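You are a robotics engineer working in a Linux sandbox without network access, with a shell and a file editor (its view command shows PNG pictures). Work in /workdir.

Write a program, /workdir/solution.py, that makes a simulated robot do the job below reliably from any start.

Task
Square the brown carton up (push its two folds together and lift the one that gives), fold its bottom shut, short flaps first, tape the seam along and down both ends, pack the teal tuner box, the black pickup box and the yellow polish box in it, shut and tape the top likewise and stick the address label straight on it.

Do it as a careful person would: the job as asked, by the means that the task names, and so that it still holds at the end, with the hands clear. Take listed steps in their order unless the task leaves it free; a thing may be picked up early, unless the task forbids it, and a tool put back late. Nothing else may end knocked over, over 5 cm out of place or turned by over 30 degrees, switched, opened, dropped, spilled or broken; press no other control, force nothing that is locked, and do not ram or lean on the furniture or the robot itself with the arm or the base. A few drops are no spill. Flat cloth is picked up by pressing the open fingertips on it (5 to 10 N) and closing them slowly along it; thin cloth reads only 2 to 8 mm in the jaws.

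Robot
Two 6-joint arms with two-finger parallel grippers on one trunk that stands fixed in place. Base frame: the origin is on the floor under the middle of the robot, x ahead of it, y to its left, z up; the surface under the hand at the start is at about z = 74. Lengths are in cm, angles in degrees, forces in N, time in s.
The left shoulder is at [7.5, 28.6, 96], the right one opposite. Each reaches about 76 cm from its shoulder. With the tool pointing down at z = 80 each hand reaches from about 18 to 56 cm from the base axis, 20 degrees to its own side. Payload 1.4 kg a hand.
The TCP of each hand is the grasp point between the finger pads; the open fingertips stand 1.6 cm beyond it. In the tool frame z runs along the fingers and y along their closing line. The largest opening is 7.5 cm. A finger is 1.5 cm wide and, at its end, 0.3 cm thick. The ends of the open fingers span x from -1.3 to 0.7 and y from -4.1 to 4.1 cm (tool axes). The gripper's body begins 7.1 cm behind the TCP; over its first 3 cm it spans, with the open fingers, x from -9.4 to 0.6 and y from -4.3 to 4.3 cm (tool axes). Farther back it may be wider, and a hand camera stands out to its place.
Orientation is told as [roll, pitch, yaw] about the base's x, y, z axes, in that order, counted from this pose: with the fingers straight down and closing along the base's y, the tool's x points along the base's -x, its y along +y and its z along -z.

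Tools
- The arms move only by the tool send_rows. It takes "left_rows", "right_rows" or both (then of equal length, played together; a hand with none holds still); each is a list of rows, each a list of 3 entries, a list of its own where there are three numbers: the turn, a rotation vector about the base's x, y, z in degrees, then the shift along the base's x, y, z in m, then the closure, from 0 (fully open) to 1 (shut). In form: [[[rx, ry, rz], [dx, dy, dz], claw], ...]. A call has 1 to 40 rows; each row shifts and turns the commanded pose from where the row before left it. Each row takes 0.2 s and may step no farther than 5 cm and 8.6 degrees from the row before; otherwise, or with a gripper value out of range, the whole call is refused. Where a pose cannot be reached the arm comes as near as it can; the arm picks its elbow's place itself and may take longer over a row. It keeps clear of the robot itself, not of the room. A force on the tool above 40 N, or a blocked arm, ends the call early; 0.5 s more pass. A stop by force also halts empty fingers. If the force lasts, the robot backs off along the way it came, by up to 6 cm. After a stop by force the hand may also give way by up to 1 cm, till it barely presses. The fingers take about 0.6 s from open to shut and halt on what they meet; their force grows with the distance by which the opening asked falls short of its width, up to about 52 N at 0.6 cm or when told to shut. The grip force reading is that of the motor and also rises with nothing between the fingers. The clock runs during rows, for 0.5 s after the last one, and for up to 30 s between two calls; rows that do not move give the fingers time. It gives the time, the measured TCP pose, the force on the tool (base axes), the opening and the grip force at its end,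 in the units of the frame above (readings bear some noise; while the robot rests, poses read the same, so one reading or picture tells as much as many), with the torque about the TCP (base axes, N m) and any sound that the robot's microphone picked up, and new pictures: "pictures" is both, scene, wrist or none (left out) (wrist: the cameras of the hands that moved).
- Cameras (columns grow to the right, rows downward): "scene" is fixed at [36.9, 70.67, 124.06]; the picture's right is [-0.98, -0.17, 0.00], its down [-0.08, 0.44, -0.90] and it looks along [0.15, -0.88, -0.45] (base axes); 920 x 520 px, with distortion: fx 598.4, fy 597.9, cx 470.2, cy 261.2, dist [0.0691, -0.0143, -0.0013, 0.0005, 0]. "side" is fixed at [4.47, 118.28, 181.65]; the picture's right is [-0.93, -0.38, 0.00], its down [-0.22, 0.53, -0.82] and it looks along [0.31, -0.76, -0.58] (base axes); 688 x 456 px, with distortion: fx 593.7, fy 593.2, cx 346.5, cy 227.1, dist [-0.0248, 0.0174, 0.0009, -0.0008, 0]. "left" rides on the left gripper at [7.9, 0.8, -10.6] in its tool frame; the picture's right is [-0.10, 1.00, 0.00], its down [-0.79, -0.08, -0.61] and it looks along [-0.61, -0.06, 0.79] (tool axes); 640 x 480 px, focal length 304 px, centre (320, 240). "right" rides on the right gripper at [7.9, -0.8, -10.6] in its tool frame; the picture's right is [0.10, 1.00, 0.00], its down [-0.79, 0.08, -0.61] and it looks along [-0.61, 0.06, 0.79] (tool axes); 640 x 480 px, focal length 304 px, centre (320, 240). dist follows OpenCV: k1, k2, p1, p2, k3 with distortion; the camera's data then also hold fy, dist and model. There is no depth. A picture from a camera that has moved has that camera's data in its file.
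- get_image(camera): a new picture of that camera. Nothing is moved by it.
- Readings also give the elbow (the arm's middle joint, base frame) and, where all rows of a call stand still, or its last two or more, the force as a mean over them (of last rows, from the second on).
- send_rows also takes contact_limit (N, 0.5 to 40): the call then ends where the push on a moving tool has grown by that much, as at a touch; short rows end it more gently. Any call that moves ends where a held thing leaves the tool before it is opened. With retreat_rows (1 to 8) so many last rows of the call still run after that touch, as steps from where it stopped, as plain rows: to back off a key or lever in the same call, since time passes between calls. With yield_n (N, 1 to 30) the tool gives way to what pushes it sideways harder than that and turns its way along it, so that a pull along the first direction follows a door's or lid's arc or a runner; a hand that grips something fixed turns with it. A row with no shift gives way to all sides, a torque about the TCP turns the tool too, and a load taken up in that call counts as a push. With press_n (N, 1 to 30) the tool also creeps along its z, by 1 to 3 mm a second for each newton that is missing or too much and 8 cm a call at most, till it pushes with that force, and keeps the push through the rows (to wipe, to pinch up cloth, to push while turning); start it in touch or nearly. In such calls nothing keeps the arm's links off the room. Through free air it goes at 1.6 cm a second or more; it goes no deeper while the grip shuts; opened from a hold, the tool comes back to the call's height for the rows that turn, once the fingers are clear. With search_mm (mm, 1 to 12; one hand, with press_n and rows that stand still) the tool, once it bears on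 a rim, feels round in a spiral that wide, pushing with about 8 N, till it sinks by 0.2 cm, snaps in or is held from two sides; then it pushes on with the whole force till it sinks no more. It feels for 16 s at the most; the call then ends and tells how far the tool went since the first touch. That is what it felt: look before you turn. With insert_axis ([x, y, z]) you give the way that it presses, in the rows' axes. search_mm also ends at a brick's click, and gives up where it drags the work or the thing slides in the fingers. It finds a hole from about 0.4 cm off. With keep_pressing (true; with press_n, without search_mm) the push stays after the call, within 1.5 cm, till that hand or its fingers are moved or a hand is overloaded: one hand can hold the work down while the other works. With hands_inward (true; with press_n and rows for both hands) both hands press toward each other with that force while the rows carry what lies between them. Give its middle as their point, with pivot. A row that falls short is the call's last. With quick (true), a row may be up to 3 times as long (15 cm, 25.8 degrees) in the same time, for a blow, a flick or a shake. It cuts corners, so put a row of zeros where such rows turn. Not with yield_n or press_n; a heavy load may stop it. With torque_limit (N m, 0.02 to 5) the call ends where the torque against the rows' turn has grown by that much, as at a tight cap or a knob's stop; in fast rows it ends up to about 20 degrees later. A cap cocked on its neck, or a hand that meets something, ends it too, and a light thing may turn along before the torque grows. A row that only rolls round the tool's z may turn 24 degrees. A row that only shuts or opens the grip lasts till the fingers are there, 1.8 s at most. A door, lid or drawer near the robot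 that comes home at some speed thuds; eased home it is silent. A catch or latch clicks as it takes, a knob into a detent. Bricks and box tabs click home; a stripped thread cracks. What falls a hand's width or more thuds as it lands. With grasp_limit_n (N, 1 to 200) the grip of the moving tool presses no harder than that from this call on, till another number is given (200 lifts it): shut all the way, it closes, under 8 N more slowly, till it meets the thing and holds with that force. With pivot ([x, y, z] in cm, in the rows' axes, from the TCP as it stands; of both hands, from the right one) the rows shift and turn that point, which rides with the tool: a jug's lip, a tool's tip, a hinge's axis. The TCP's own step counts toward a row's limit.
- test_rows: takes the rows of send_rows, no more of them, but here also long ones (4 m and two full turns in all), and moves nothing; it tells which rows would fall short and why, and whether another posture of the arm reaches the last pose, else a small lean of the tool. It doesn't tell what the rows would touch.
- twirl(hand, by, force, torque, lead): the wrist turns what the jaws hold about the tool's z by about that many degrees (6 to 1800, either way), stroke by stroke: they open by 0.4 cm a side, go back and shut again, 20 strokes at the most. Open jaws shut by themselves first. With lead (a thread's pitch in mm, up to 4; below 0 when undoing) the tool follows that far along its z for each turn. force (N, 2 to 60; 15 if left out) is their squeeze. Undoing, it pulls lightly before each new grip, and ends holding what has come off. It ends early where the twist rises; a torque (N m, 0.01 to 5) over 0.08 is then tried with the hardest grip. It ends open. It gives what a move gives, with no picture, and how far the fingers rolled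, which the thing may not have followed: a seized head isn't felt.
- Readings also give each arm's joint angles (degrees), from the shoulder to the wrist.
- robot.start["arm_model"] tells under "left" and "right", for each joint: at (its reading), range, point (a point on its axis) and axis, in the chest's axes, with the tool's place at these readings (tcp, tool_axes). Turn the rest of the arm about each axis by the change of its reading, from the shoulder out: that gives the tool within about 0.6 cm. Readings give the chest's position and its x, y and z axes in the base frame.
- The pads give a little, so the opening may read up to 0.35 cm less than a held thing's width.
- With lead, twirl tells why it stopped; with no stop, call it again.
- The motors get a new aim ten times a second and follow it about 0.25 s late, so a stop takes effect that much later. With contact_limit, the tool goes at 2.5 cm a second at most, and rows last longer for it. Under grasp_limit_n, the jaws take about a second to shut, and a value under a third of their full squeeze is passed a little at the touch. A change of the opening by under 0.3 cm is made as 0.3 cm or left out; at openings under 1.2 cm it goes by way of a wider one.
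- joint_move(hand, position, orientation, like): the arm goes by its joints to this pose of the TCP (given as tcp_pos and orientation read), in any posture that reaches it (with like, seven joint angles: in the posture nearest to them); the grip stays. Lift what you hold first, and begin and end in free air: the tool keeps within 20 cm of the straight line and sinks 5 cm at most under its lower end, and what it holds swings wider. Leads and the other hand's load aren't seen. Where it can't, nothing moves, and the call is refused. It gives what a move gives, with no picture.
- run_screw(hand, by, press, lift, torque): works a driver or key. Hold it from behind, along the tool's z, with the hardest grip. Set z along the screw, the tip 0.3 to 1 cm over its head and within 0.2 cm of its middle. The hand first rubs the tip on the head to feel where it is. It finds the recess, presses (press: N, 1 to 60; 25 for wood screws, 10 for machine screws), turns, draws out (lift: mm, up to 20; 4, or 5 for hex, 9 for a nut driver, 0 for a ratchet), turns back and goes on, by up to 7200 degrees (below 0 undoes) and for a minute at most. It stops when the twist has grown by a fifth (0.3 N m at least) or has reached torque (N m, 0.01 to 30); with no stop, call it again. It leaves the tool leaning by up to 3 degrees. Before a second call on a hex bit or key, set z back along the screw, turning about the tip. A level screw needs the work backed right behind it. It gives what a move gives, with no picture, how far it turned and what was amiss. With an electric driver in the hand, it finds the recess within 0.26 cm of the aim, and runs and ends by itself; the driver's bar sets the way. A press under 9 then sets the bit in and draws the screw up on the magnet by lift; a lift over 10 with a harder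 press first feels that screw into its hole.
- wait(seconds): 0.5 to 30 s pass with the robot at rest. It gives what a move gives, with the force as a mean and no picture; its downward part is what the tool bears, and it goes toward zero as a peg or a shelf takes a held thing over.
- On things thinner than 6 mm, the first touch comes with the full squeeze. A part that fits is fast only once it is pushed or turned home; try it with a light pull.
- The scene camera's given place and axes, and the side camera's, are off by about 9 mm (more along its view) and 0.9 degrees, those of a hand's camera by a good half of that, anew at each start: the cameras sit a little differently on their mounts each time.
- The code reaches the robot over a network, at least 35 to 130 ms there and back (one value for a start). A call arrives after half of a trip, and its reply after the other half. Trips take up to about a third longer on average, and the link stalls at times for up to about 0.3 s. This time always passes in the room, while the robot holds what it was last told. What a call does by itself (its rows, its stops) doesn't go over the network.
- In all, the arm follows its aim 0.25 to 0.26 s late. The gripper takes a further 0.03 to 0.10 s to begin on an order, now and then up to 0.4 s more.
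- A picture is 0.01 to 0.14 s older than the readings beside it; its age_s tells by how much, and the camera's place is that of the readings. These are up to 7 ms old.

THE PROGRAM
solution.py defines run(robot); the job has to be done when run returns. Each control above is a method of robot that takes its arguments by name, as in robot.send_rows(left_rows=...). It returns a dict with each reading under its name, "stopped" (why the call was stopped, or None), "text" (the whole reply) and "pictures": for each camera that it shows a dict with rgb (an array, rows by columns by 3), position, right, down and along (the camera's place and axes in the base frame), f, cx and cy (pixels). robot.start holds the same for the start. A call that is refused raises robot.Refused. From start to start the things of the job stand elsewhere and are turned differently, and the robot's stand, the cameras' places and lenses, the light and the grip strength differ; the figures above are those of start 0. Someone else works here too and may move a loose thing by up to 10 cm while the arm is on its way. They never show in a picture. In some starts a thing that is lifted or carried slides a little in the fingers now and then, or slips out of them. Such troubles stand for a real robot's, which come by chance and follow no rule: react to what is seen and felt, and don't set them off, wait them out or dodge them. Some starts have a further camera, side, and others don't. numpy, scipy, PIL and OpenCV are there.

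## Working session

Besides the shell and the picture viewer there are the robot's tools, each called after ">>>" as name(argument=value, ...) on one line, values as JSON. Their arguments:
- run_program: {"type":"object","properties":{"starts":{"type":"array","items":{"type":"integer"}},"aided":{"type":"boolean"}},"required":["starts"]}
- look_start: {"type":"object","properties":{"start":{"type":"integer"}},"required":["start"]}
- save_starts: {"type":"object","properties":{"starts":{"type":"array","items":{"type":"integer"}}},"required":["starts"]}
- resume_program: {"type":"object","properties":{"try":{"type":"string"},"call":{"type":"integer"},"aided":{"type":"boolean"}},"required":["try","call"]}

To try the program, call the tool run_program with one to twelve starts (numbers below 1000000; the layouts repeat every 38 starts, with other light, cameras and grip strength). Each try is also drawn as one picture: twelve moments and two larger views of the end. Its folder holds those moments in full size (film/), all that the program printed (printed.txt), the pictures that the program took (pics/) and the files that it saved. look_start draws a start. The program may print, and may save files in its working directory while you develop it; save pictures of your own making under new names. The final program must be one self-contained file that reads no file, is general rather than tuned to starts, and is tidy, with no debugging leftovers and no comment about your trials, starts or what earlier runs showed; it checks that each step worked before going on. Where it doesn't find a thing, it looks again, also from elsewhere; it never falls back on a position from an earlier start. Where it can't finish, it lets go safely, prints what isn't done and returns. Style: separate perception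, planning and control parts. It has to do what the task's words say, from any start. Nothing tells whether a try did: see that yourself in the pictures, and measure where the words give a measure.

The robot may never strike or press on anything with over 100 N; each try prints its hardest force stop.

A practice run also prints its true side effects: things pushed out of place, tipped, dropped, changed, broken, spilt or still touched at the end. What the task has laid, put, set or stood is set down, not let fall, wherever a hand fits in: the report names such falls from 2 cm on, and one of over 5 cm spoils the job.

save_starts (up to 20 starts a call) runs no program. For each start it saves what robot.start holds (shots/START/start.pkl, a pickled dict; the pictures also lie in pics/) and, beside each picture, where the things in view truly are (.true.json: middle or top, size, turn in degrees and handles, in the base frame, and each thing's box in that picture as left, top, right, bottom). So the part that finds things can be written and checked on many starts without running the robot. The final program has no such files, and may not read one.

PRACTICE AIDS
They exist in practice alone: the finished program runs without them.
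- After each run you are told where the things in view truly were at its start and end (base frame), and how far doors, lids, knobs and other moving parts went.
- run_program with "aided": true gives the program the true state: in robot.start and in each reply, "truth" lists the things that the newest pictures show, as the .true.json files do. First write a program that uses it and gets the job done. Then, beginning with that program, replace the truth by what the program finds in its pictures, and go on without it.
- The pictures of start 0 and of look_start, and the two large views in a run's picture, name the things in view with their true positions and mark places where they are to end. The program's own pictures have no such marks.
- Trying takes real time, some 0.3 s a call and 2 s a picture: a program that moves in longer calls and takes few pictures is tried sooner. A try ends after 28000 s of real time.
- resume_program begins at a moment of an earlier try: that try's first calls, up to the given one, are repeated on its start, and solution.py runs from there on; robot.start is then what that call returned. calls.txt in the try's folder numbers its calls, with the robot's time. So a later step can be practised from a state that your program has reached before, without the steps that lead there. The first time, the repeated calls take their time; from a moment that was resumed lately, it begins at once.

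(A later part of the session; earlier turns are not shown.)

```bash
cd /workdir && ls -la . src exp && cat b.sh
```

```text
.:
total 116
drwxr-xr-x  9 agent agent  4096 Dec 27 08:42 .
drwxr-xr-x 22 root  root   4096 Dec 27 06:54 ..
drwxr-xr-x  2 agent agent  4096 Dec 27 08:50 __pycache__
-rwxr-xr-x  1 agent agent   139 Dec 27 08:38 b.sh
-rwxr-xr-x  1 agent agent   118 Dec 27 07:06 build.sh
-rw-r--r--  1 agent agent  1420 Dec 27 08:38 dev.py
drwxr-xr-x  2 agent agent  4096 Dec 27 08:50 exp
-rwxr-xr-x  1 agent agent    52 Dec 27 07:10 last.sh
-rwxr-xr-x  1 agent agent  2170 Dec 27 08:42 mock.py
-rwxr-xr-x  1 agent agent   565 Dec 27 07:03 mont.py
drwxr-xr-x  2 agent agent  4096 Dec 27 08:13 pics
drwxr-xr-x 37 agent agent  4096 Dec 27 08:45 runs
drwxr-xr-x 40 agent agent  4096 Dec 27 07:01 shots
-rw-r--r--  1 agent agent 41271 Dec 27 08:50 solution.py
drwxr-xr-x  2 agent agent  4096 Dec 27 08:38 src
drwxr-xr-x  3 agent agent  4096 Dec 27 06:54 start0
-rw-r--r--  1 agent agent   826 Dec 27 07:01 tools_summary.py

exp:
total 124
drwxr-xr-x 2 agent agent 4096 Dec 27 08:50 .
drwxr-xr-x 9 agent agent 4096 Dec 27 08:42 ..
-rw-r--r-- 1 agent agent 5778 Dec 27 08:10 ctl0.py
-rw-r--r-- 1 agent agent  846 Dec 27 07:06 e1.py
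-rw-r--r-- 1 agent agent  751 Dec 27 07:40 e10.py
-rw-r--r-- 1 agent agent 2827 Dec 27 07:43 e11.py
-rw-r--r-- 1 agent agent 1532 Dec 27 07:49 e12.py
-rw-r--r-- 1 agent agent 1227 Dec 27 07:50 e13.py
-rw-r--r-- 1 agent agent 1560 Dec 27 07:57 e14.py
-rw-r--r-- 1 agent agent 1780 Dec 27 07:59 e15.py
-rw-r--r-- 1 agent agent 1485 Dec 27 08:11 e16.py
-rw-r--r-- 1 agent agent  738 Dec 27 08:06 e17.py
-rw-r--r-- 1 agent agent 1831 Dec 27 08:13 e18.py
-rw-r--r-- 1 agent agent  776 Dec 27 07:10 e2.py
-rw-r--r-- 1 agent agent  538 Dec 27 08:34 e20.py
-rw-r--r-- 1 agent agent  711 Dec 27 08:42 e21.py
-rw-r--r-- 1 agent agent 1149 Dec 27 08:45 e22.py
-rw-r--r-- 1 agent agent  219 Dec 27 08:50 e23.py
-rw-r--r-- 1 agent agent 1100 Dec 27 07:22 e3.py
-rw-r--r-- 1 agent agent 1257 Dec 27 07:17 e4.py
-rw-r--r-- 1 agent agent 1443 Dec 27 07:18 e5.py
-rw-r--r-- 1 agent agent 2317 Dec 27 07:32 e6.py
-rw-r--r-- 1 agent agent  710 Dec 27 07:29 e7.py
-rw-r--r-- 1 agent agent 1717 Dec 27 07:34 e8.py
-rw-r--r-- 1 agent agent 1484 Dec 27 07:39 e9.py
-rw-r--r-- 1 agent agent 1393 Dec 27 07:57 flipsearch.py
-rw-r--r-- 1 agent agent 1297 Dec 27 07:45 gunsearch.py
-rw-r--r-- 1 agent agent 1500 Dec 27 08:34 lib1.py
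-rw-r--r-- 1 agent agent 1239 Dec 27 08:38 lib2.py
-rw-r--r-- 1 agent agent 3353 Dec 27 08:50 lib3.py

src:
total 56
drwxr-xr-x 2 agent agent 4096 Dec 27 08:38 .
drwxr-xr-x 9 agent agent 4096 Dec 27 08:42 ..
-rw-r--r-- 1 agent agent 5319 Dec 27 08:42 a_kin.py
-rw-r--r-- 1 agent agent 3788 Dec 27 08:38 b_body.py
-rw-r--r-- 1 agent agent 8184 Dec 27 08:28 c_calib.py
-rw-r--r-- 1 agent agent 1793 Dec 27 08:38 d_things.py
-rw-r--r-- 1 agent agent 5670 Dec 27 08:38 f_plan.py
-rw-r--r-- 1 agent agent 7201 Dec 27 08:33 g_ctl.py
-rw-r--r-- 1 agent agent 4505 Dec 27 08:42 x_dev.py
#!/bin/bash
cd /workdir; ./build.sh src/a_kin.py src/b_body.py src/c_calib.py src/d_things.py src/f_plan.py src/g_ctl.py src/x_dev.py "$@"
```

```bash
cd /workdir && cat src/a_kin.py src/b_body.py src/d_things.py
```

```text
import itertools
import math
import numpy as np
import cv2
from scipy.spatial.transform import Rotation
from scipy.optimize import least_squares

# ---------------------------------------------------------------- geometry

X, Y, Z = np.eye(3)
TABLE_Z = 74.0
TOOL_DOWN = np.diag([-1.0, 1.0, -1.0])


def vec(*values):
    return np.array(values, float)


def unit(v):
    return np.asarray(v, float) / np.linalg.norm(v)


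def turn(axis, degrees):
    x, y, z = axis
    n = math.sqrt(x * x + y * y + z * z)
    x, y, z = x / n, y / n, z / n
    c, s = math.cos(math.radians(degrees)), math.sin(math.radians(degrees))
    k = 1 - c
    return np.array([[c + x * x * k, x * y * k - z * s, x * z * k + y * s],
                     [x * y * k + z * s, c + y * y * k, y * z * k - x * s],
                     [x * z * k - y * s, y * z * k + x * s, c + z * z * k]])


def rotvec(R):
    return Rotation.from_matrix(R).as_rotvec(degrees=True)


def from_rotvec(v):
    return Rotation.from_rotvec(v, degrees=True).as_matrix()


def from_rpy(rpy):
    return Rotation.from_euler("xyz", rpy, degrees=True).as_matrix() @ TOOL_DOWN


def to_rpy(R):
    return Rotation.from_matrix(R @ TOOL_DOWN).as_euler("xyz", degrees=True)


def tool_axes(along, camera_side):
    """Tool orientation with the fingers along one direction and the camera toward another."""
    z = unit(along)
    x = unit(camera_side - z * np.dot(camera_side, z))
    return np.column_stack([x, np.cross(z, x), z])


def wrap(degrees, period=360.0):
    return (degrees + period / 2) % period - period / 2


class Pose:
    """A rigid frame: position in cm and rotation matrix."""

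    def __init__(self, p=(0, 0, 0), R=None):
        self.p = np.array(p, float)
        self.R = np.eye(3) if R is None else np.array(R, float)

    def __matmul__(self, other):
        return Pose(self.p + self.R @ other.p, self.R @ other.R)

    def __call__(self, *points):
        pts = np.asarray(points[0] if len(points) == 1 else points, float)
        return pts @ self.R.T + self.p

    def inv(self):
        return Pose(-self.R.T @ self.p, self.R.T)

    def shifted(self, d):
        return Pose(self.p + d, self.R)

    def advanced(self, d):
        return Pose(self.p + self.R[:, 2] * d, self.R)

    def turned(self, axis, degrees, about=None):
        T = turn(axis, degrees)
        about = self.p if about is None else about
        return Pose(about + T @ (self.p - about), T @ self.R)

    def toward(self, other, s):
        return Pose(self.p + s * (other.p - self.p), from_rotvec(s * rotvec(other.R @ self.R.T)) @ self.R)

    def gap(self, other):
        return np.linalg.norm(self.p - other.p), np.linalg.norm(rotvec(other.R @ self.R.T))

    @property
    def yaw(self):
        return math.degrees(math.atan2(self.R[1, 0], self.R[0, 0]))


# ---------------------------------------------------------------- arm kinematics

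JOINT_LOW = vec(-148, -88, 2, -88, 2, -118)
JOINT_HIGH = vec(173, 118, 175, 88, 178, 118)
SHOULDER_OUT, SHOULDER_Z, UPPER_ARM, FOREARM, FOREARM_BEND, WRIST_LINK = 2.0, 96.0, 26.4, 25.22, 13.76, 7.4
WRIST_IN_TOOL = vec(-4.4, 0.0, -16.65)
SIDE = {"left": 1.0, "right": -1.0}


def arm_base(hand):
    return vec(6.0, 30.0 * SIDE[hand], SHOULDER_Z)


def arm_points(hand, q):
    """Shoulder, elbow, the two wrist joints and the tool pose at the joint angles q."""
    s = SIDE[hand]
    heading = turn(Z, -s * q[0])
    shoulder = arm_base(hand) + heading @ X * SHOULDER_OUT
    elbow = shoulder + heading @ turn(Y, q[1]) @ Z * UPPER_ARM
    wrist = elbow + heading @ turn(Y, q[1] + q[2] - FOREARM_BEND) @ Z * FOREARM
    link = heading @ turn(Y, q[1] + q[2] + q[3])
    centre = wrist + link @ Z * WRIST_LINK
    R = link @ turn(X, -s * (q[4] - 90)) @ turn(Z, -s * q[5])
    return shoulder, elbow, wrist, centre, Pose(centre - R @ WRIST_IN_TOOL, R)


def forward(hand, q):
    return arm_points(hand, q)[-1]


def inverse(hand, pose):
    """Joint angles of the elbow-up posture for a tool pose, or None beyond the arm's length."""
    s = SIDE[hand]
    w = pose(WRIST_IN_TOOL) - arm_base(hand)
    azimuth = math.degrees(math.atan2(w[1], w[0]))
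    local = turn(Z, -azimuth) @ pose.R
    pitch = math.degrees(math.atan2(local[0, 2], local[2, 2])) % 360
    rest = turn(Y, -pitch) @ local
    swing = math.degrees(math.atan2(-rest[1, 2], rest[2, 2]))
    roll = math.degrees(math.atan2(-rest[0, 1], rest[0, 0]))
    r = math.hypot(w[0], w[1]) - SHOULDER_OUT - WRIST_LINK * math.sin(math.radians(pitch))
    h = w[2] - WRIST_LINK * math.cos(math.radians(pitch))
    c = (r * r + h * h - UPPER_ARM ** 2 - FOREARM ** 2) / (2 * UPPER_ARM * FOREARM)
    if abs(c) > 1:
        return None
    bend = math.acos(c)
    q2 = math.degrees(math.atan2(r, h) - math.atan2(FOREARM * math.sin(bend), UPPER_ARM + FOREARM * c))
    q3 = math.degrees(bend) + FOREARM_BEND
    return vec(-s * azimuth, q2, q3, pitch - q2 - q3, 90 - s * swing, -s * roll)


def joint_margin(hand, pose):
    """Degrees by which a pose stays inside the joint ranges (5 for each cm of reach left); negative beyond them."""
    q = inverse(hand, pose)
    if q is None:
        return -90.0
    stretch = 5 * (UPPER_ARM + FOREARM) * (1 - math.cos(math.radians(q[2] - FOREARM_BEND) / 2))
    return float(min((q - JOINT_LOW).min(), (JOINT_HIGH - q).min(), stretch))


# ---------------------------------------------------------------- the robot's shape

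FINGER_SECTIONS = ((1.6, -1.3, 0.25), (0.4, -2.1, 0.45), (-0.8, -3.0, 0.63), (-2.1, -4.3, 1.1), (-3.5, -5.6, 1.6),
                   (-5.0, -7.6, 2.2), (-6.6, -9.5, 2.4))
FINGER_OUTLINE = np.array([(x, side * depth, z, side / 2) for z, low, thick in FINGER_SECTIONS
                           for x in np.linspace(low, 0.7, int(2.0 - low / 2)) for depth in (0.0, thick) for side in (-1, 1)])
HOUSING = np.array(
    [(x, y, z) for x in np.linspace(-9.4, 0.6, 6) for y in np.linspace(-4.3, 4.3, 5) for z in (-7.1, -8.6, -10.1)
     if abs(y) > 4 or abs(x + 4.4) > 4]
    + [(-4.4 + 3 * math.cos(a), 3 * math.sin(a), z) for a in np.arange(8) * math.pi / 4 for z in (-12.5, -15, -17.5, -20)]
    + [(x, y, z) for x, z in ((9.6, -11.0), (8.3, -9.5), (8.3, -12.6), (6.8, -11.0)) for y in (-1.8, 0.0, 1.8)]
    + [(x, 0.0, -11.0) for x in (2.0, 3.6, 5.2)])
HAND_BULK = np.array([(-6.5, 0, -8.6, 4.6), (-2.0, 0, -8.6, 4.6), (-4.4, 0, -14, 3.5), (8.3, 0, -11, 2.3), (4, 0, -11, 2)])
FINGER_BULK = np.array([(-0.5, side * 0.2, 0.5, 1.3, side / 2) for side in (-1, 1)]
                       + [(x, side, -3.8, 2.2, side / 2) for x in (-1.0, -4.5) for side in (-1, 1)])
FULL_GAP = 7.5
FINGERTIP = vec(-0.3, 0.0, 1.6)
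FINGER_TAPER = np.maximum(1.0, 6.0 / (1.601 - FINGER_OUTLINE[:, 2]))


class Block:
    """An oriented box: the pose of its middle and its size."""

    def __init__(self, pose, size):
        self.pose = pose
        self.size = np.array(size, float)

    def corners(self):
        return self.pose(np.array(list(itertools.product((-0.5, 0.5), repeat=3))) * self.size)

    def distances(self, points):
        """Signed distances of points."""
        d = np.abs((points - self.pose.p) @ self.pose.R) - self.size / 2
        return np.sqrt((np.maximum(d, 0) ** 2).sum(axis=-1)) + np.minimum(d.max(axis=-1), 0)


class Posture:
    """An arm at given joint angles: its outline, and balls that fill it."""

    def __init__(self, hand, q, gap, load=None):
        self.hand, self.q = hand, q
        shoulder, elbow, wrist, centre, self.tool = arm_points(hand, q)
        link = turn(Z, -SIDE[hand] * q[0]) @ turn(Y, q[1] + q[2] + q[3])
        links = np.array([(*centre, 3.3), (*(centre - link[:, 0] * 6.0), 3.3), (*wrist, 4.0)]
                         + [(*(wrist + (elbow - wrist) * t), 3.2) for t in (0.25, 0.5, 0.75, 1.0)])
        fingers = FINGER_OUTLINE[:, :3] + np.outer(FINGER_OUTLINE[:, 3], Y * gap)
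        points = self.tool(np.vstack([fingers, HOUSING]))
        hand_balls = np.vstack([HAND_BULK, FINGER_BULK[:, :4] + np.outer(FINGER_BULK[:, 4], (0, gap, 0, 0))])
        load = np.zeros((0, 4)) if load is None else load
        hand_balls, load = (np.column_stack([self.tool(b[:, :3]), b[:, 3]]) for b in (hand_balls, load))
        self.upper_arm = np.array([(*(shoulder + (elbow - shoulder) * t), 4.0) for t in np.linspace(-0.2, 1, 8)])
        self.outline = np.vstack([np.column_stack([points, np.zeros(len(points))]), links, load])
        self.front = np.vstack([hand_balls, load])
        self.bulk = np.vstack([self.front, links, self.upper_arm])


def ball_gap(some, others):
    between = np.linalg.norm(some[:, None, :3] - others[None, :, :3], axis=-1)
    return float((between - some[:, None, 3] - others[None, :, 3]).min())


def touch_pose(axes, point, direction, gap=0.0):
    """The tool pose at which the fingertips' foremost corner in a direction lies on a point, and that corner."""
    corners = np.array([(x, y * (gap / 2 + 0.25), 1.6) for x in (-1.3, 0.7) for y in (-1, 1)])
    corner = corners[np.argmax(corners @ axes.T @ direction)]
    return Pose(point - axes @ FINGERTIP - direction * (direction @ axes @ (corner - FINGERTIP)), axes), corner


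# ---------------------------------------------------------------- the things' shapes

CARD = 0.34
FLAP = 8.1
WALL_HALF = vec(11.17, 8.17)
HINGE_HEIGHT = (4.7, 5.1)
SHUT_HEIGHT = HINGE_HEIGHT[1] + CARD / 2
OPEN_HEIGHT = HINGE_HEIGHT[1] + FLAP


class Carton:
    """The squared carton. Its frame lies in the middle of the walls, x along the seam and z toward the upper end."""

    def __init__(self, pose):
        self.pose = pose

    def flap(self, axis, side, angle):
        """Frame on a flap's hinge, y along the flap and z out of its outer face. Axis 0 has the short flaps."""
        out = side * np.eye(3)[axis]
        along = math.cos(math.radians(angle)) * Z - math.sin(math.radians(angle)) * out
        across = np.cross(Z, out)
        return self.pose @ Pose(out * WALL_HALF[axis] + Z * HINGE_HEIGHT[axis], np.column_stack([across, along, np.cross(across, along)]))

    def flap_block(self, axis, side, angle):
        return Block(self.flap(axis, side, angle) @ Pose((0, FLAP / 2, 0)), (2 * WALL_HALF[1 - axis] - CARD, FLAP, CARD))

    def blocks(self, short, long):
        """Walls and upper flaps, these folded in by the given angles."""
        blocks = []
        for axis, angle in enumerate((short, long)):
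            for side in (1, -1):
                size = np.append(2 * WALL_HALF + CARD, OPEN_HEIGHT + HINGE_HEIGHT[axis])
                size[axis] = CARD
                middle = side * np.eye(3)[axis] * WALL_HALF[axis] + Z * (HINGE_HEIGHT[axis] - size[2] / 2)
                blocks += [Block(self.pose @ Pose(middle), size), self.flap_block(axis, side, angle)]
        return blocks

    def hull(self, below=OPEN_HEIGHT, above=OPEN_HEIGHT):
        return Block(self.pose @ Pose((0, 0, (above - below) / 2)), (*(2 * WALL_HALF + CARD), above + below))
```

```bash
cd /workdir && cat src/f_plan.py src/g_ctl.py src/x_dev.py
```

```text
# ---------------------------------------------------------------- planning: room for the arms

TOOL_TURNS = np.array([from_rotvec((a, b, 0)) @ turn(Z, roll) @ TOOL_DOWN for a in range(-84, 85, 14) for b in range(-84, 57, 14)
                       for roll in range(-160, 161, 20) if math.hypot(a, b) < 86])


class Trouble(Exception):
    """A step could not be done."""


class Room:
    """The obstacles round the arms, and free ways between them."""

    def __init__(self):
        self.blocks = {"shelf": Block(Pose((-2, 0, 86)), (37, 120, 7)), "trunk": Block(Pose((0, 0, 100)), (12, 12, 120)),
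                       "table": Block(Pose((60, 0, TABLE_Z - 20)), (200, 200, 40))}
        self.random = np.random.default_rng(0)

    def clearance(self, posture, other=None, ignore=(), touched=()):
        """Least distance of an arm from the obstacles, itself and the other arm. Fingertips may meet touched blocks."""
        points, radii = posture.outline[:, :3], posture.outline[:, 3]
        gaps = [(block.distances(points) - radii).min() for name, block in self.blocks.items() if name not in ignore]
        for block in touched:
            distances = block.distances(points) - radii
            distances[:len(FINGER_TAPER)] = np.where(FINGER_TAPER > 10, 10, distances[:len(FINGER_TAPER)] * FINGER_TAPER)
            gaps.append(distances.min())
        gaps.append(ball_gap(posture.front, posture.upper_arm) - 1.5)
        if other is not None:
            gaps.append(ball_gap(posture.bulk, other.bulk) - 0.5)
        return float(min(gaps))

    def ease(self, hand, pose, gap, other=None, load=None, ignore=(), touched=()):
        """How well an arm takes a pose: its clearance in cm, or less where a joint nears its end."""
        reach = joint_margin(hand, pose) / 5
        if reach < 0.6:
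            return reach - 5
        room = self.clearance(Posture(hand, inverse(hand, pose), gap, load), other, ignore, touched)
        return min(reach, room, 3.0) + 0.05 * min(reach, 7.0) + 0.05 * min(room, 6.0)

    def stroke(self, hand, stations, others=None, ignore=(), swing=32.0):
        """Tool axes for each station (point, push direction, touched blocks) of a shut fingertip's way."""
        near = np.einsum("aij,bij->ab", TOOL_TURNS, TOOL_TURNS)
        angles = np.degrees(np.arccos(np.clip((near - 1) / 2, -1, 1)))
        cost, history = np.zeros(len(TOOL_TURNS)), []
        for k, (point, direction, touched) in enumerate(stations):
            if k:
                steps = cost[None, :] + np.where(angles > swing, np.inf, (angles / 100) ** 2)
                history.append(steps.argmin(axis=1))
                cost = steps.min(axis=1)
            for n in np.flatnonzero(np.isfinite(cost)):
                ease = -1.0
                if TOOL_TURNS[n][:, 2] @ direction > 0.2:
                    pose = touch_pose(TOOL_TURNS[n], point, direction)[0]
                    ease = self.ease(hand, pose, 0.0, others and others[k], None, ignore, touched)
                cost[n] += 4 / ease ** 2 if ease > 0.6 else np.inf
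        if not np.isfinite(cost).any():
            raise Trouble(f"the {hand} hand has no room for a stroke")
        chosen = [int(cost.argmin())]
        for back in history[::-1]:
            chosen.append(back[chosen[-1]])
        return [TOOL_TURNS[n] for n in chosen[::-1]]

    def route(self, hand, start, goal, gap, other=None, load=None, ignore=()):
        """Joint angles of the corners of a free way from start to goal."""
        def room_at(q):
            return self.clearance(Posture(hand, q, gap, load), other, ignore)

        ends = [(q, room_at(q) - 0.2) for q in (start, goal)]

        def free(a, b):
            count = int(np.abs(b - a).max() / 3) + 1
            for k in sorted(range(1, count + 1), key=lambda k: -(k & -k)):
                q = a + (b - a) * k / count
                if room_at(q) < min([2.5] + [have + 0.08 * np.abs(q - end).max() for end, have in ends]):
                    return False
            return True

        if free(start, goal):
            return [goal]
        trees = [[(start, None)], [(goal, None)]]
        for attempt in range(1500):
            spread = 15 + attempt / 8
            target = start + (goal - start) * self.random.random() + self.random.normal(size=6) * spread
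            target = np.clip(target, np.maximum(JOINT_LOW + 4, (-90, -50, 30, -90, 0, -120)), np.minimum(JOINT_HIGH - 4, 130))
            joins = []
            for tree in trees:
                node = min(tree, key=lambda item: np.linalg.norm(item[0] - target))
                if not free(node[0], target):
                    target_near = node[0] + (target - node[0]) * 0.3
                    if free(node[0], target_near):
                        tree.append((target_near, node))
                    continue
                tree.append((target, node))
                joins.append(tree[-1])
            if len(joins) == 2:
                return self.shortened(self.branch(joins[0])[::-1] + self.branch(joins[1])[1:], free)[1:]
        raise Trouble(f"no free way for the {hand} arm")

    @staticmethod
    def branch(node):
        return [node[0]] + (Room.branch(node[1]) if node[1] else [])

    @staticmethod
    def shortened(way, free):
        for _ in range(5):
            k = 1
            while k < len(way) - 1:
                nearer = (2 * way[k] + way[k - 1] + way[k + 1]) / 4
                if free(way[k - 1], way[k + 1]):
                    del way[k]
                    continue
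                if free(way[k - 1], nearer) and free(nearer, way[k + 1]):
                    way[k] = nearer
                k += 1
        return way


# ---------------------------------------------------------------- control: moving the arms

JOINT_STIFFNESS = vec(330, 380, 400, 20, 14, 14)
OTHER = {"left": "right", "right": "left"}
OPEN, SHUT = 0.0, 1.0


class Aim:
    """Where a tool is to be, and with what force one of its points is to push there."""

    def __init__(self, pose, push=(0, 0, 0), point=FINGERTIP):
        self.pose, self.push, self.point = pose, np.array(push, float), np.array(point, float)

    def toward(self, other, s):
        point = self.point + s * (other.point - self.point)
        pose = self.pose.toward(other.pose, s)
        place = self.pose(self.point) + s * (other.pose(other.point) - self.pose(self.point))
        return Aim(Pose(place - pose.R @ point, pose.R), self.push + s * (other.push - self.push), point)


class Arms:
    """Moves both arms in true coordinates, by way of their models."""

    def __init__(self, robot, room):
        self.robot, self.room, self.reply = robot, room, robot.start
        self.models = {hand: ArmModel(hand) for hand in SIDE}
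        self.claw = {hand: 1 - self.gap(hand) / FULL_GAP for hand in SIDE}
        self.load = {hand: None for hand in SIDE}
        self.command, self.aim, self.trim = {}, {}, {}
        for hand in SIDE:
            self.rebase(hand)

    def rebase(self, hand):
        """Takes the place where an arm stands as its command."""
        self.command[hand] = Pose(self.reply[hand + "_tcp_pos"], from_rpy(self.reply[hand + "_orientation"]))
        self.aim[hand], self.trim[hand] = Aim(self.pose(hand)), np.zeros(6)

    def recalibrate(self, models):
        self.models = models
        for hand in SIDE:
            self.aim[hand] = Aim(models[hand].tool(inverse(hand, self.command[hand])))

    def readings(self, hand):
        return np.delete(np.array(self.reply[hand + "_joint angles"], float), 2)

    def pose(self, hand):
        return self.models[hand].tool(self.readings(hand))

    def gap(self, hand):
        return float(self.reply[hand + "_finger_gap"])

    def force(self, hand):
        return np.array(self.reply[hand + "_force"], float)

    def posture(self, hand):
        return Posture(hand, inverse(hand, self.pose(hand)), self.gap(hand), self.load[hand])

    def command_for(self, hand, aim):
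        q = inverse(hand, aim.pose)
        if q is not None:
            strain = np.degrees(joint_torques(hand, q, aim.push, aim.pose(aim.point)) / JOINT_STIFFNESS)
            q = q - self.models[hand].joint_errors(q) + strain + self.trim[hand]
        if q is None or min((q - JOINT_LOW).min(), (JOINT_HIGH - q).min()) < 0.5:
            raise Trouble(f"a place is out of the {hand} arm's reach")
        return forward(hand, q)

    def play(self, tracks, claws=None, **options):
        """Plays lists of aims, one aim a row. Returns whether all rows ran."""
        self.claw.update(claws or {})
        commands = {hand: [self.command[hand]] + [self.command_for(hand, aim) for aim in track] for hand, track in tracks.items()}
        rows = {hand: [] for hand in tracks}
        for k in range(len(next(iter(tracks.values())))):
            steps = {hand: (poses[k + 1].p - poses[k].p, rotvec(poses[k + 1].R @ poses[k].R.T)) for hand, poses in commands.items()}
            parts = int(max(max(np.linalg.norm(shift) / 4.8, np.linalg.norm(spin) / 8.3) for shift, spin in steps.values())) + 1
            for hand, (shift, spin) in steps.items():
                rows[hand] += [[(spin / parts).tolist(), (shift / parts / 100).tolist(), float(self.claw[hand])]] * parts
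        count = len(next(iter(rows.values())))
        calls = math.ceil(count / 40)
        for k in range(calls):
            part = slice(k * count // calls, (k + 1) * count // calls)
            self.reply = self.robot.send_rows(**{hand + "_rows": rows[hand][part] for hand in rows}, **options)
            if self.reply["stopped"] or "out of reach" in self.reply["text"]:
                for hand in tracks:
                    self.rebase(hand)
                return False
        for hand, track in tracks.items():
            self.command[hand], self.aim[hand] = commands[hand][-1], track[-1]
        return True

    def move(self, goals, pace=2.5, claws=None, rest=0, **options):
        """Moves along straight lines through a pose or aim, or a list of them, for each hand; pace is in cm a row."""
        goals = {hand: [g if isinstance(g, Aim) else Aim(g) for g in (goal if isinstance(goal, list) else [goal])]
                 for hand, goal in goals.items()}
        tracks = {hand: [self.aim[hand]] for hand in goals}
        for k in range(max(map(len, goals.values()))):
            legs = {hand: (tracks[hand][-1], aims[min(k, len(aims) - 1)]) for hand, aims in goals.items()}
            length = max(max(a.pose.gap(b.pose)[0], a.pose.gap(b.pose)[1] / 3, np.linalg.norm(a.push - b.push) / 5)
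                         for a, b in legs.values())
            count = max(1, math.ceil(length / pace))
            for hand, (a, b) in legs.items():
                tracks[hand] += [a.toward(b, (n + 1) / count) for n in range(count)]
        return self.play({hand: track[1:] + track[-1:] * rest for hand, track in tracks.items()}, claws, **options)

    def grip(self, hand, claw, **options):
        return self.play({hand: [self.aim[hand]] * 2}, {hand: claw}, **options)

    def travel(self, hand, goal, claw=None, ignore=(), pace=4.0):
        """Takes one arm to a pose by a free way."""
        if joint_margin(hand, goal) < 1:
            raise Trouble(f"a place is out of the {hand} arm's reach")
        for _ in range(2):
            way = [inverse(hand, self.aim[hand].pose)]
            gap = max(self.gap(hand), 0 if claw is None else FULL_GAP * (1 - claw))
            way += self.room.route(hand, way[0], inverse(hand, goal), gap, self.posture(OTHER[hand]), self.load[hand], ignore)
            track = []
            for a, b in zip(way, way[1:]):
                shift, spin = forward(hand, a).gap(forward(hand, b))
                count = math.ceil(max(shift * 1.1, spin / 1.9, np.abs(b - a).max() / 2) / pace + 0.01)
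                track += [Aim(forward(hand, a + (b - a) * (n + 1) / count)) for n in range(count)]
            self.trim[hand] = np.zeros(6)
            if self.play({hand: track}, None if claw is None else {hand: claw}):
                return
        raise Trouble(f"the {hand} arm was stopped on its way")

    def settle(self, *hands, within=0.1):
        """Makes up for the joints' friction till free fingertips rest at their aims."""
        for _ in range(3):
            off = [hand for hand in hands if np.linalg.norm(self.pose(hand)(FINGERTIP) - self.aim[hand].pose(FINGERTIP)) > within]
            if not off:
                return
            for hand in off:
                miss = inverse(hand, self.aim[hand].pose) - inverse(hand, self.pose(hand))
                self.trim[hand] = np.clip(self.trim[hand] + 0.8 * miss, -1.5, 1.5)
            self.play({hand: [self.aim[hand]] for hand in off})

    def look(self, hand):
        picture = self.robot.get_image(camera=hand)["pictures"][hand]
        return View(hand, picture, self.readings(hand), self.models[hand])


# ---- development helpers (not part of the final program)
import time, pickle
np.set_printoptions(precision=2, suppress=True, linewidth=200)
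_LOG = open("log.txt", "w")
def log(*a):
    print(*[round(float(x), 2) if isinstance(x, (float, np.floating)) else x for x in a], file=_LOG, flush=True)
CAL35 = {"left": [1.088,0.943,-0.416,-1.325,-0.392,0.213,-0.312,-0.087,-0.202,0.361,0.111,0.015], "right": [-0.478,0.852,0.146,0.735,1.228,-4.6,0.071,0.222,0.133,0.118,0.19,-0.146]}
CAL12 = {"left": [0.497,0.579,-0.098,0.394,0.824,-0.568,-0.343,0.342,-0.008,0.246,0.058,-0.092], "right": [0.081,0.661,-0.345,0.974,0.356,-2.313,-0.094,0.115,-0.538,0.677,0.497,-0.072]}
class Spy:
    def __init__(s, robot):
        s.robot, s.start, s.Refused, s.n, s.truth, s.arms, s.wall = robot, robot.start, robot.Refused, 0, {}, None, None
        s.take(robot.start); s.dump = open("replies.pkl", "wb")
    def take(s, r):
        for t in r.get("truth", []) or []:
            s.truth[t["name"]] = t
            if t["name"].endswith("wall"): s.axis = np.array(t["axis"])
            if t["name"].endswith("wall"): s.wall = round(180 - t["now"], 1) if "back" in t["name"] else t["now"]
    def get_image(s, **k):
        r = s.robot.get_image(**k); s.n += 1; s.take(r); return r
    def joint_move(s, **k):
        r = s.robot.joint_move(**k); s.n += 1; return r
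    def test_rows(s, **k):
        s.n += 1; return s.robot.test_rows(**k)
    def wait(s, **k):
        s.n += 1; return s.robot.wait(**k)
    def send_rows(s, **k):
        r = s.robot.send_rows(**k); s.n += 1; s.take(r)
        pickle.dump((s.n, {a: b for a, b in r.items() if a != "pictures"}, dict(s.truth)), s.dump); s.dump.flush()
        for h in SIDE:
            if h + "_rows" in k:
                P = s.arms.models[h].tool(np.delete(np.array(r[h + "_joint angles"], float), 2))
                log(f"#{s.n} t{r['t']:.0f} {h[0]} tip", P(FINGERTIP), to_rpy(P.R).round(0), "F", np.round(r[h + "_force"]), "gap", r[h + "_finger_gap"], r["stopped"] or "")
        extra = [l[:200] for l in r["text"].split("\n") if l and not l.startswith(("t:", "left_", "right_", "chest", "left joints", "right joints", "truth", "stops so far"))]
        if extra: log("    ", extra)
        return r
    def carton(s):
        c = s.truth["brown carton"]; ey = -unit(s.axis); ex = turn(Z, c["yaw"]) @ X; ex = unit(ex - ey * (ex @ ey)); ez = np.cross(ex, ey)
        w = math.radians(s.wall)
        return Pose(np.array(c["centre"]) + ez * (0.17 + 8 * math.sin(w)) + ex * 8 * math.cos(w), np.column_stack([ex, -ez, ey]))
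    def upper(s):
        P = s.carton(); up = P.R[2, 2] > 0
        ex = P.R[:, 0] * np.sign(P.R[1, 0]); yaw = math.degrees(math.atan2(ex[1], ex[0]))
        return Carton(Pose(P.p, turn(Z, yaw + (90 - s.wall) * 0.0)))
    def gun(s):
        k = s.truth["red tape gun"]; return Pose(k["centre"], turn(Z, k["yaw"]))
    def state(s, cam="scene", gun=False):
        if cam: s.get_image(camera=cam)
        T = s.truth; c = T.get("brown carton", {})
        log("   carton", c.get("centre"), c.get("yaw"), c.get("tilt"), "wall", s.wall, "B", [T.get(f"brown carton {w} bottom flap", {}).get("now") for w in ("left", "right", "front", "back")], "T", [T.get(f"brown carton {w} top flap", {}).get("now") for w in ("left", "right", "front", "back")])
        if gun and "red tape gun" in T: k = T["red tape gun"]; log("    gun", k["centre"], k["yaw"], k["tilt"], k.get("handles"))
def dev_rig(robot, cal=CAL35, sync=True):
    spy = Spy(robot); room = Room(); arms = Arms(spy, room); spy.arms = arms
    if sync:
        for h in SIDE:
            arms.reply = spy.joint_move(hand=h, position=list(arms.reply[h + "_tcp_pos"]), orientation=list(arms.reply[h + "_orientation"]), like=list(arms.reply[h + "_joint angles"]))
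    if cal: arms.recalibrate({h: ArmModel(h, cal[h]) for h in SIDE})
    return spy, room, arms
def blocks35(room):
    room.blocks["leaflet"] = Block(Pose((66.7, -2.5, 74), turn(Y, 25)) @ Pose((2, 0, 15)), (4, 42, 30))
    room.blocks["wall"] = Block(Pose((50, -61, 100)), (200, 20, 200))
    room.blocks["gun"] = Block(Pose((48.9, 27.2, 76.9), turn(Z, 5)), (30.7, 12.5, 5.8))
    room.blocks["feeder"] = Block(Pose((65, -33, 77.7), turn(Z, -90)), (12, 15, 7.6))
    room.blocks["teal"] = Block(Pose((42.6, -37.8, 76), turn(Z, 83)), (11, 5.5, 4))
    room.blocks["black"] = Block(Pose((34.5, -32, 75.7), turn(Z, -90)), (11.5, 5, 3.5))
    room.blocks["yellow"] = Block(Pose((48.4, -27.3, 75.7), turn(Z, 3)), (8.5, 4, 3.5))
```

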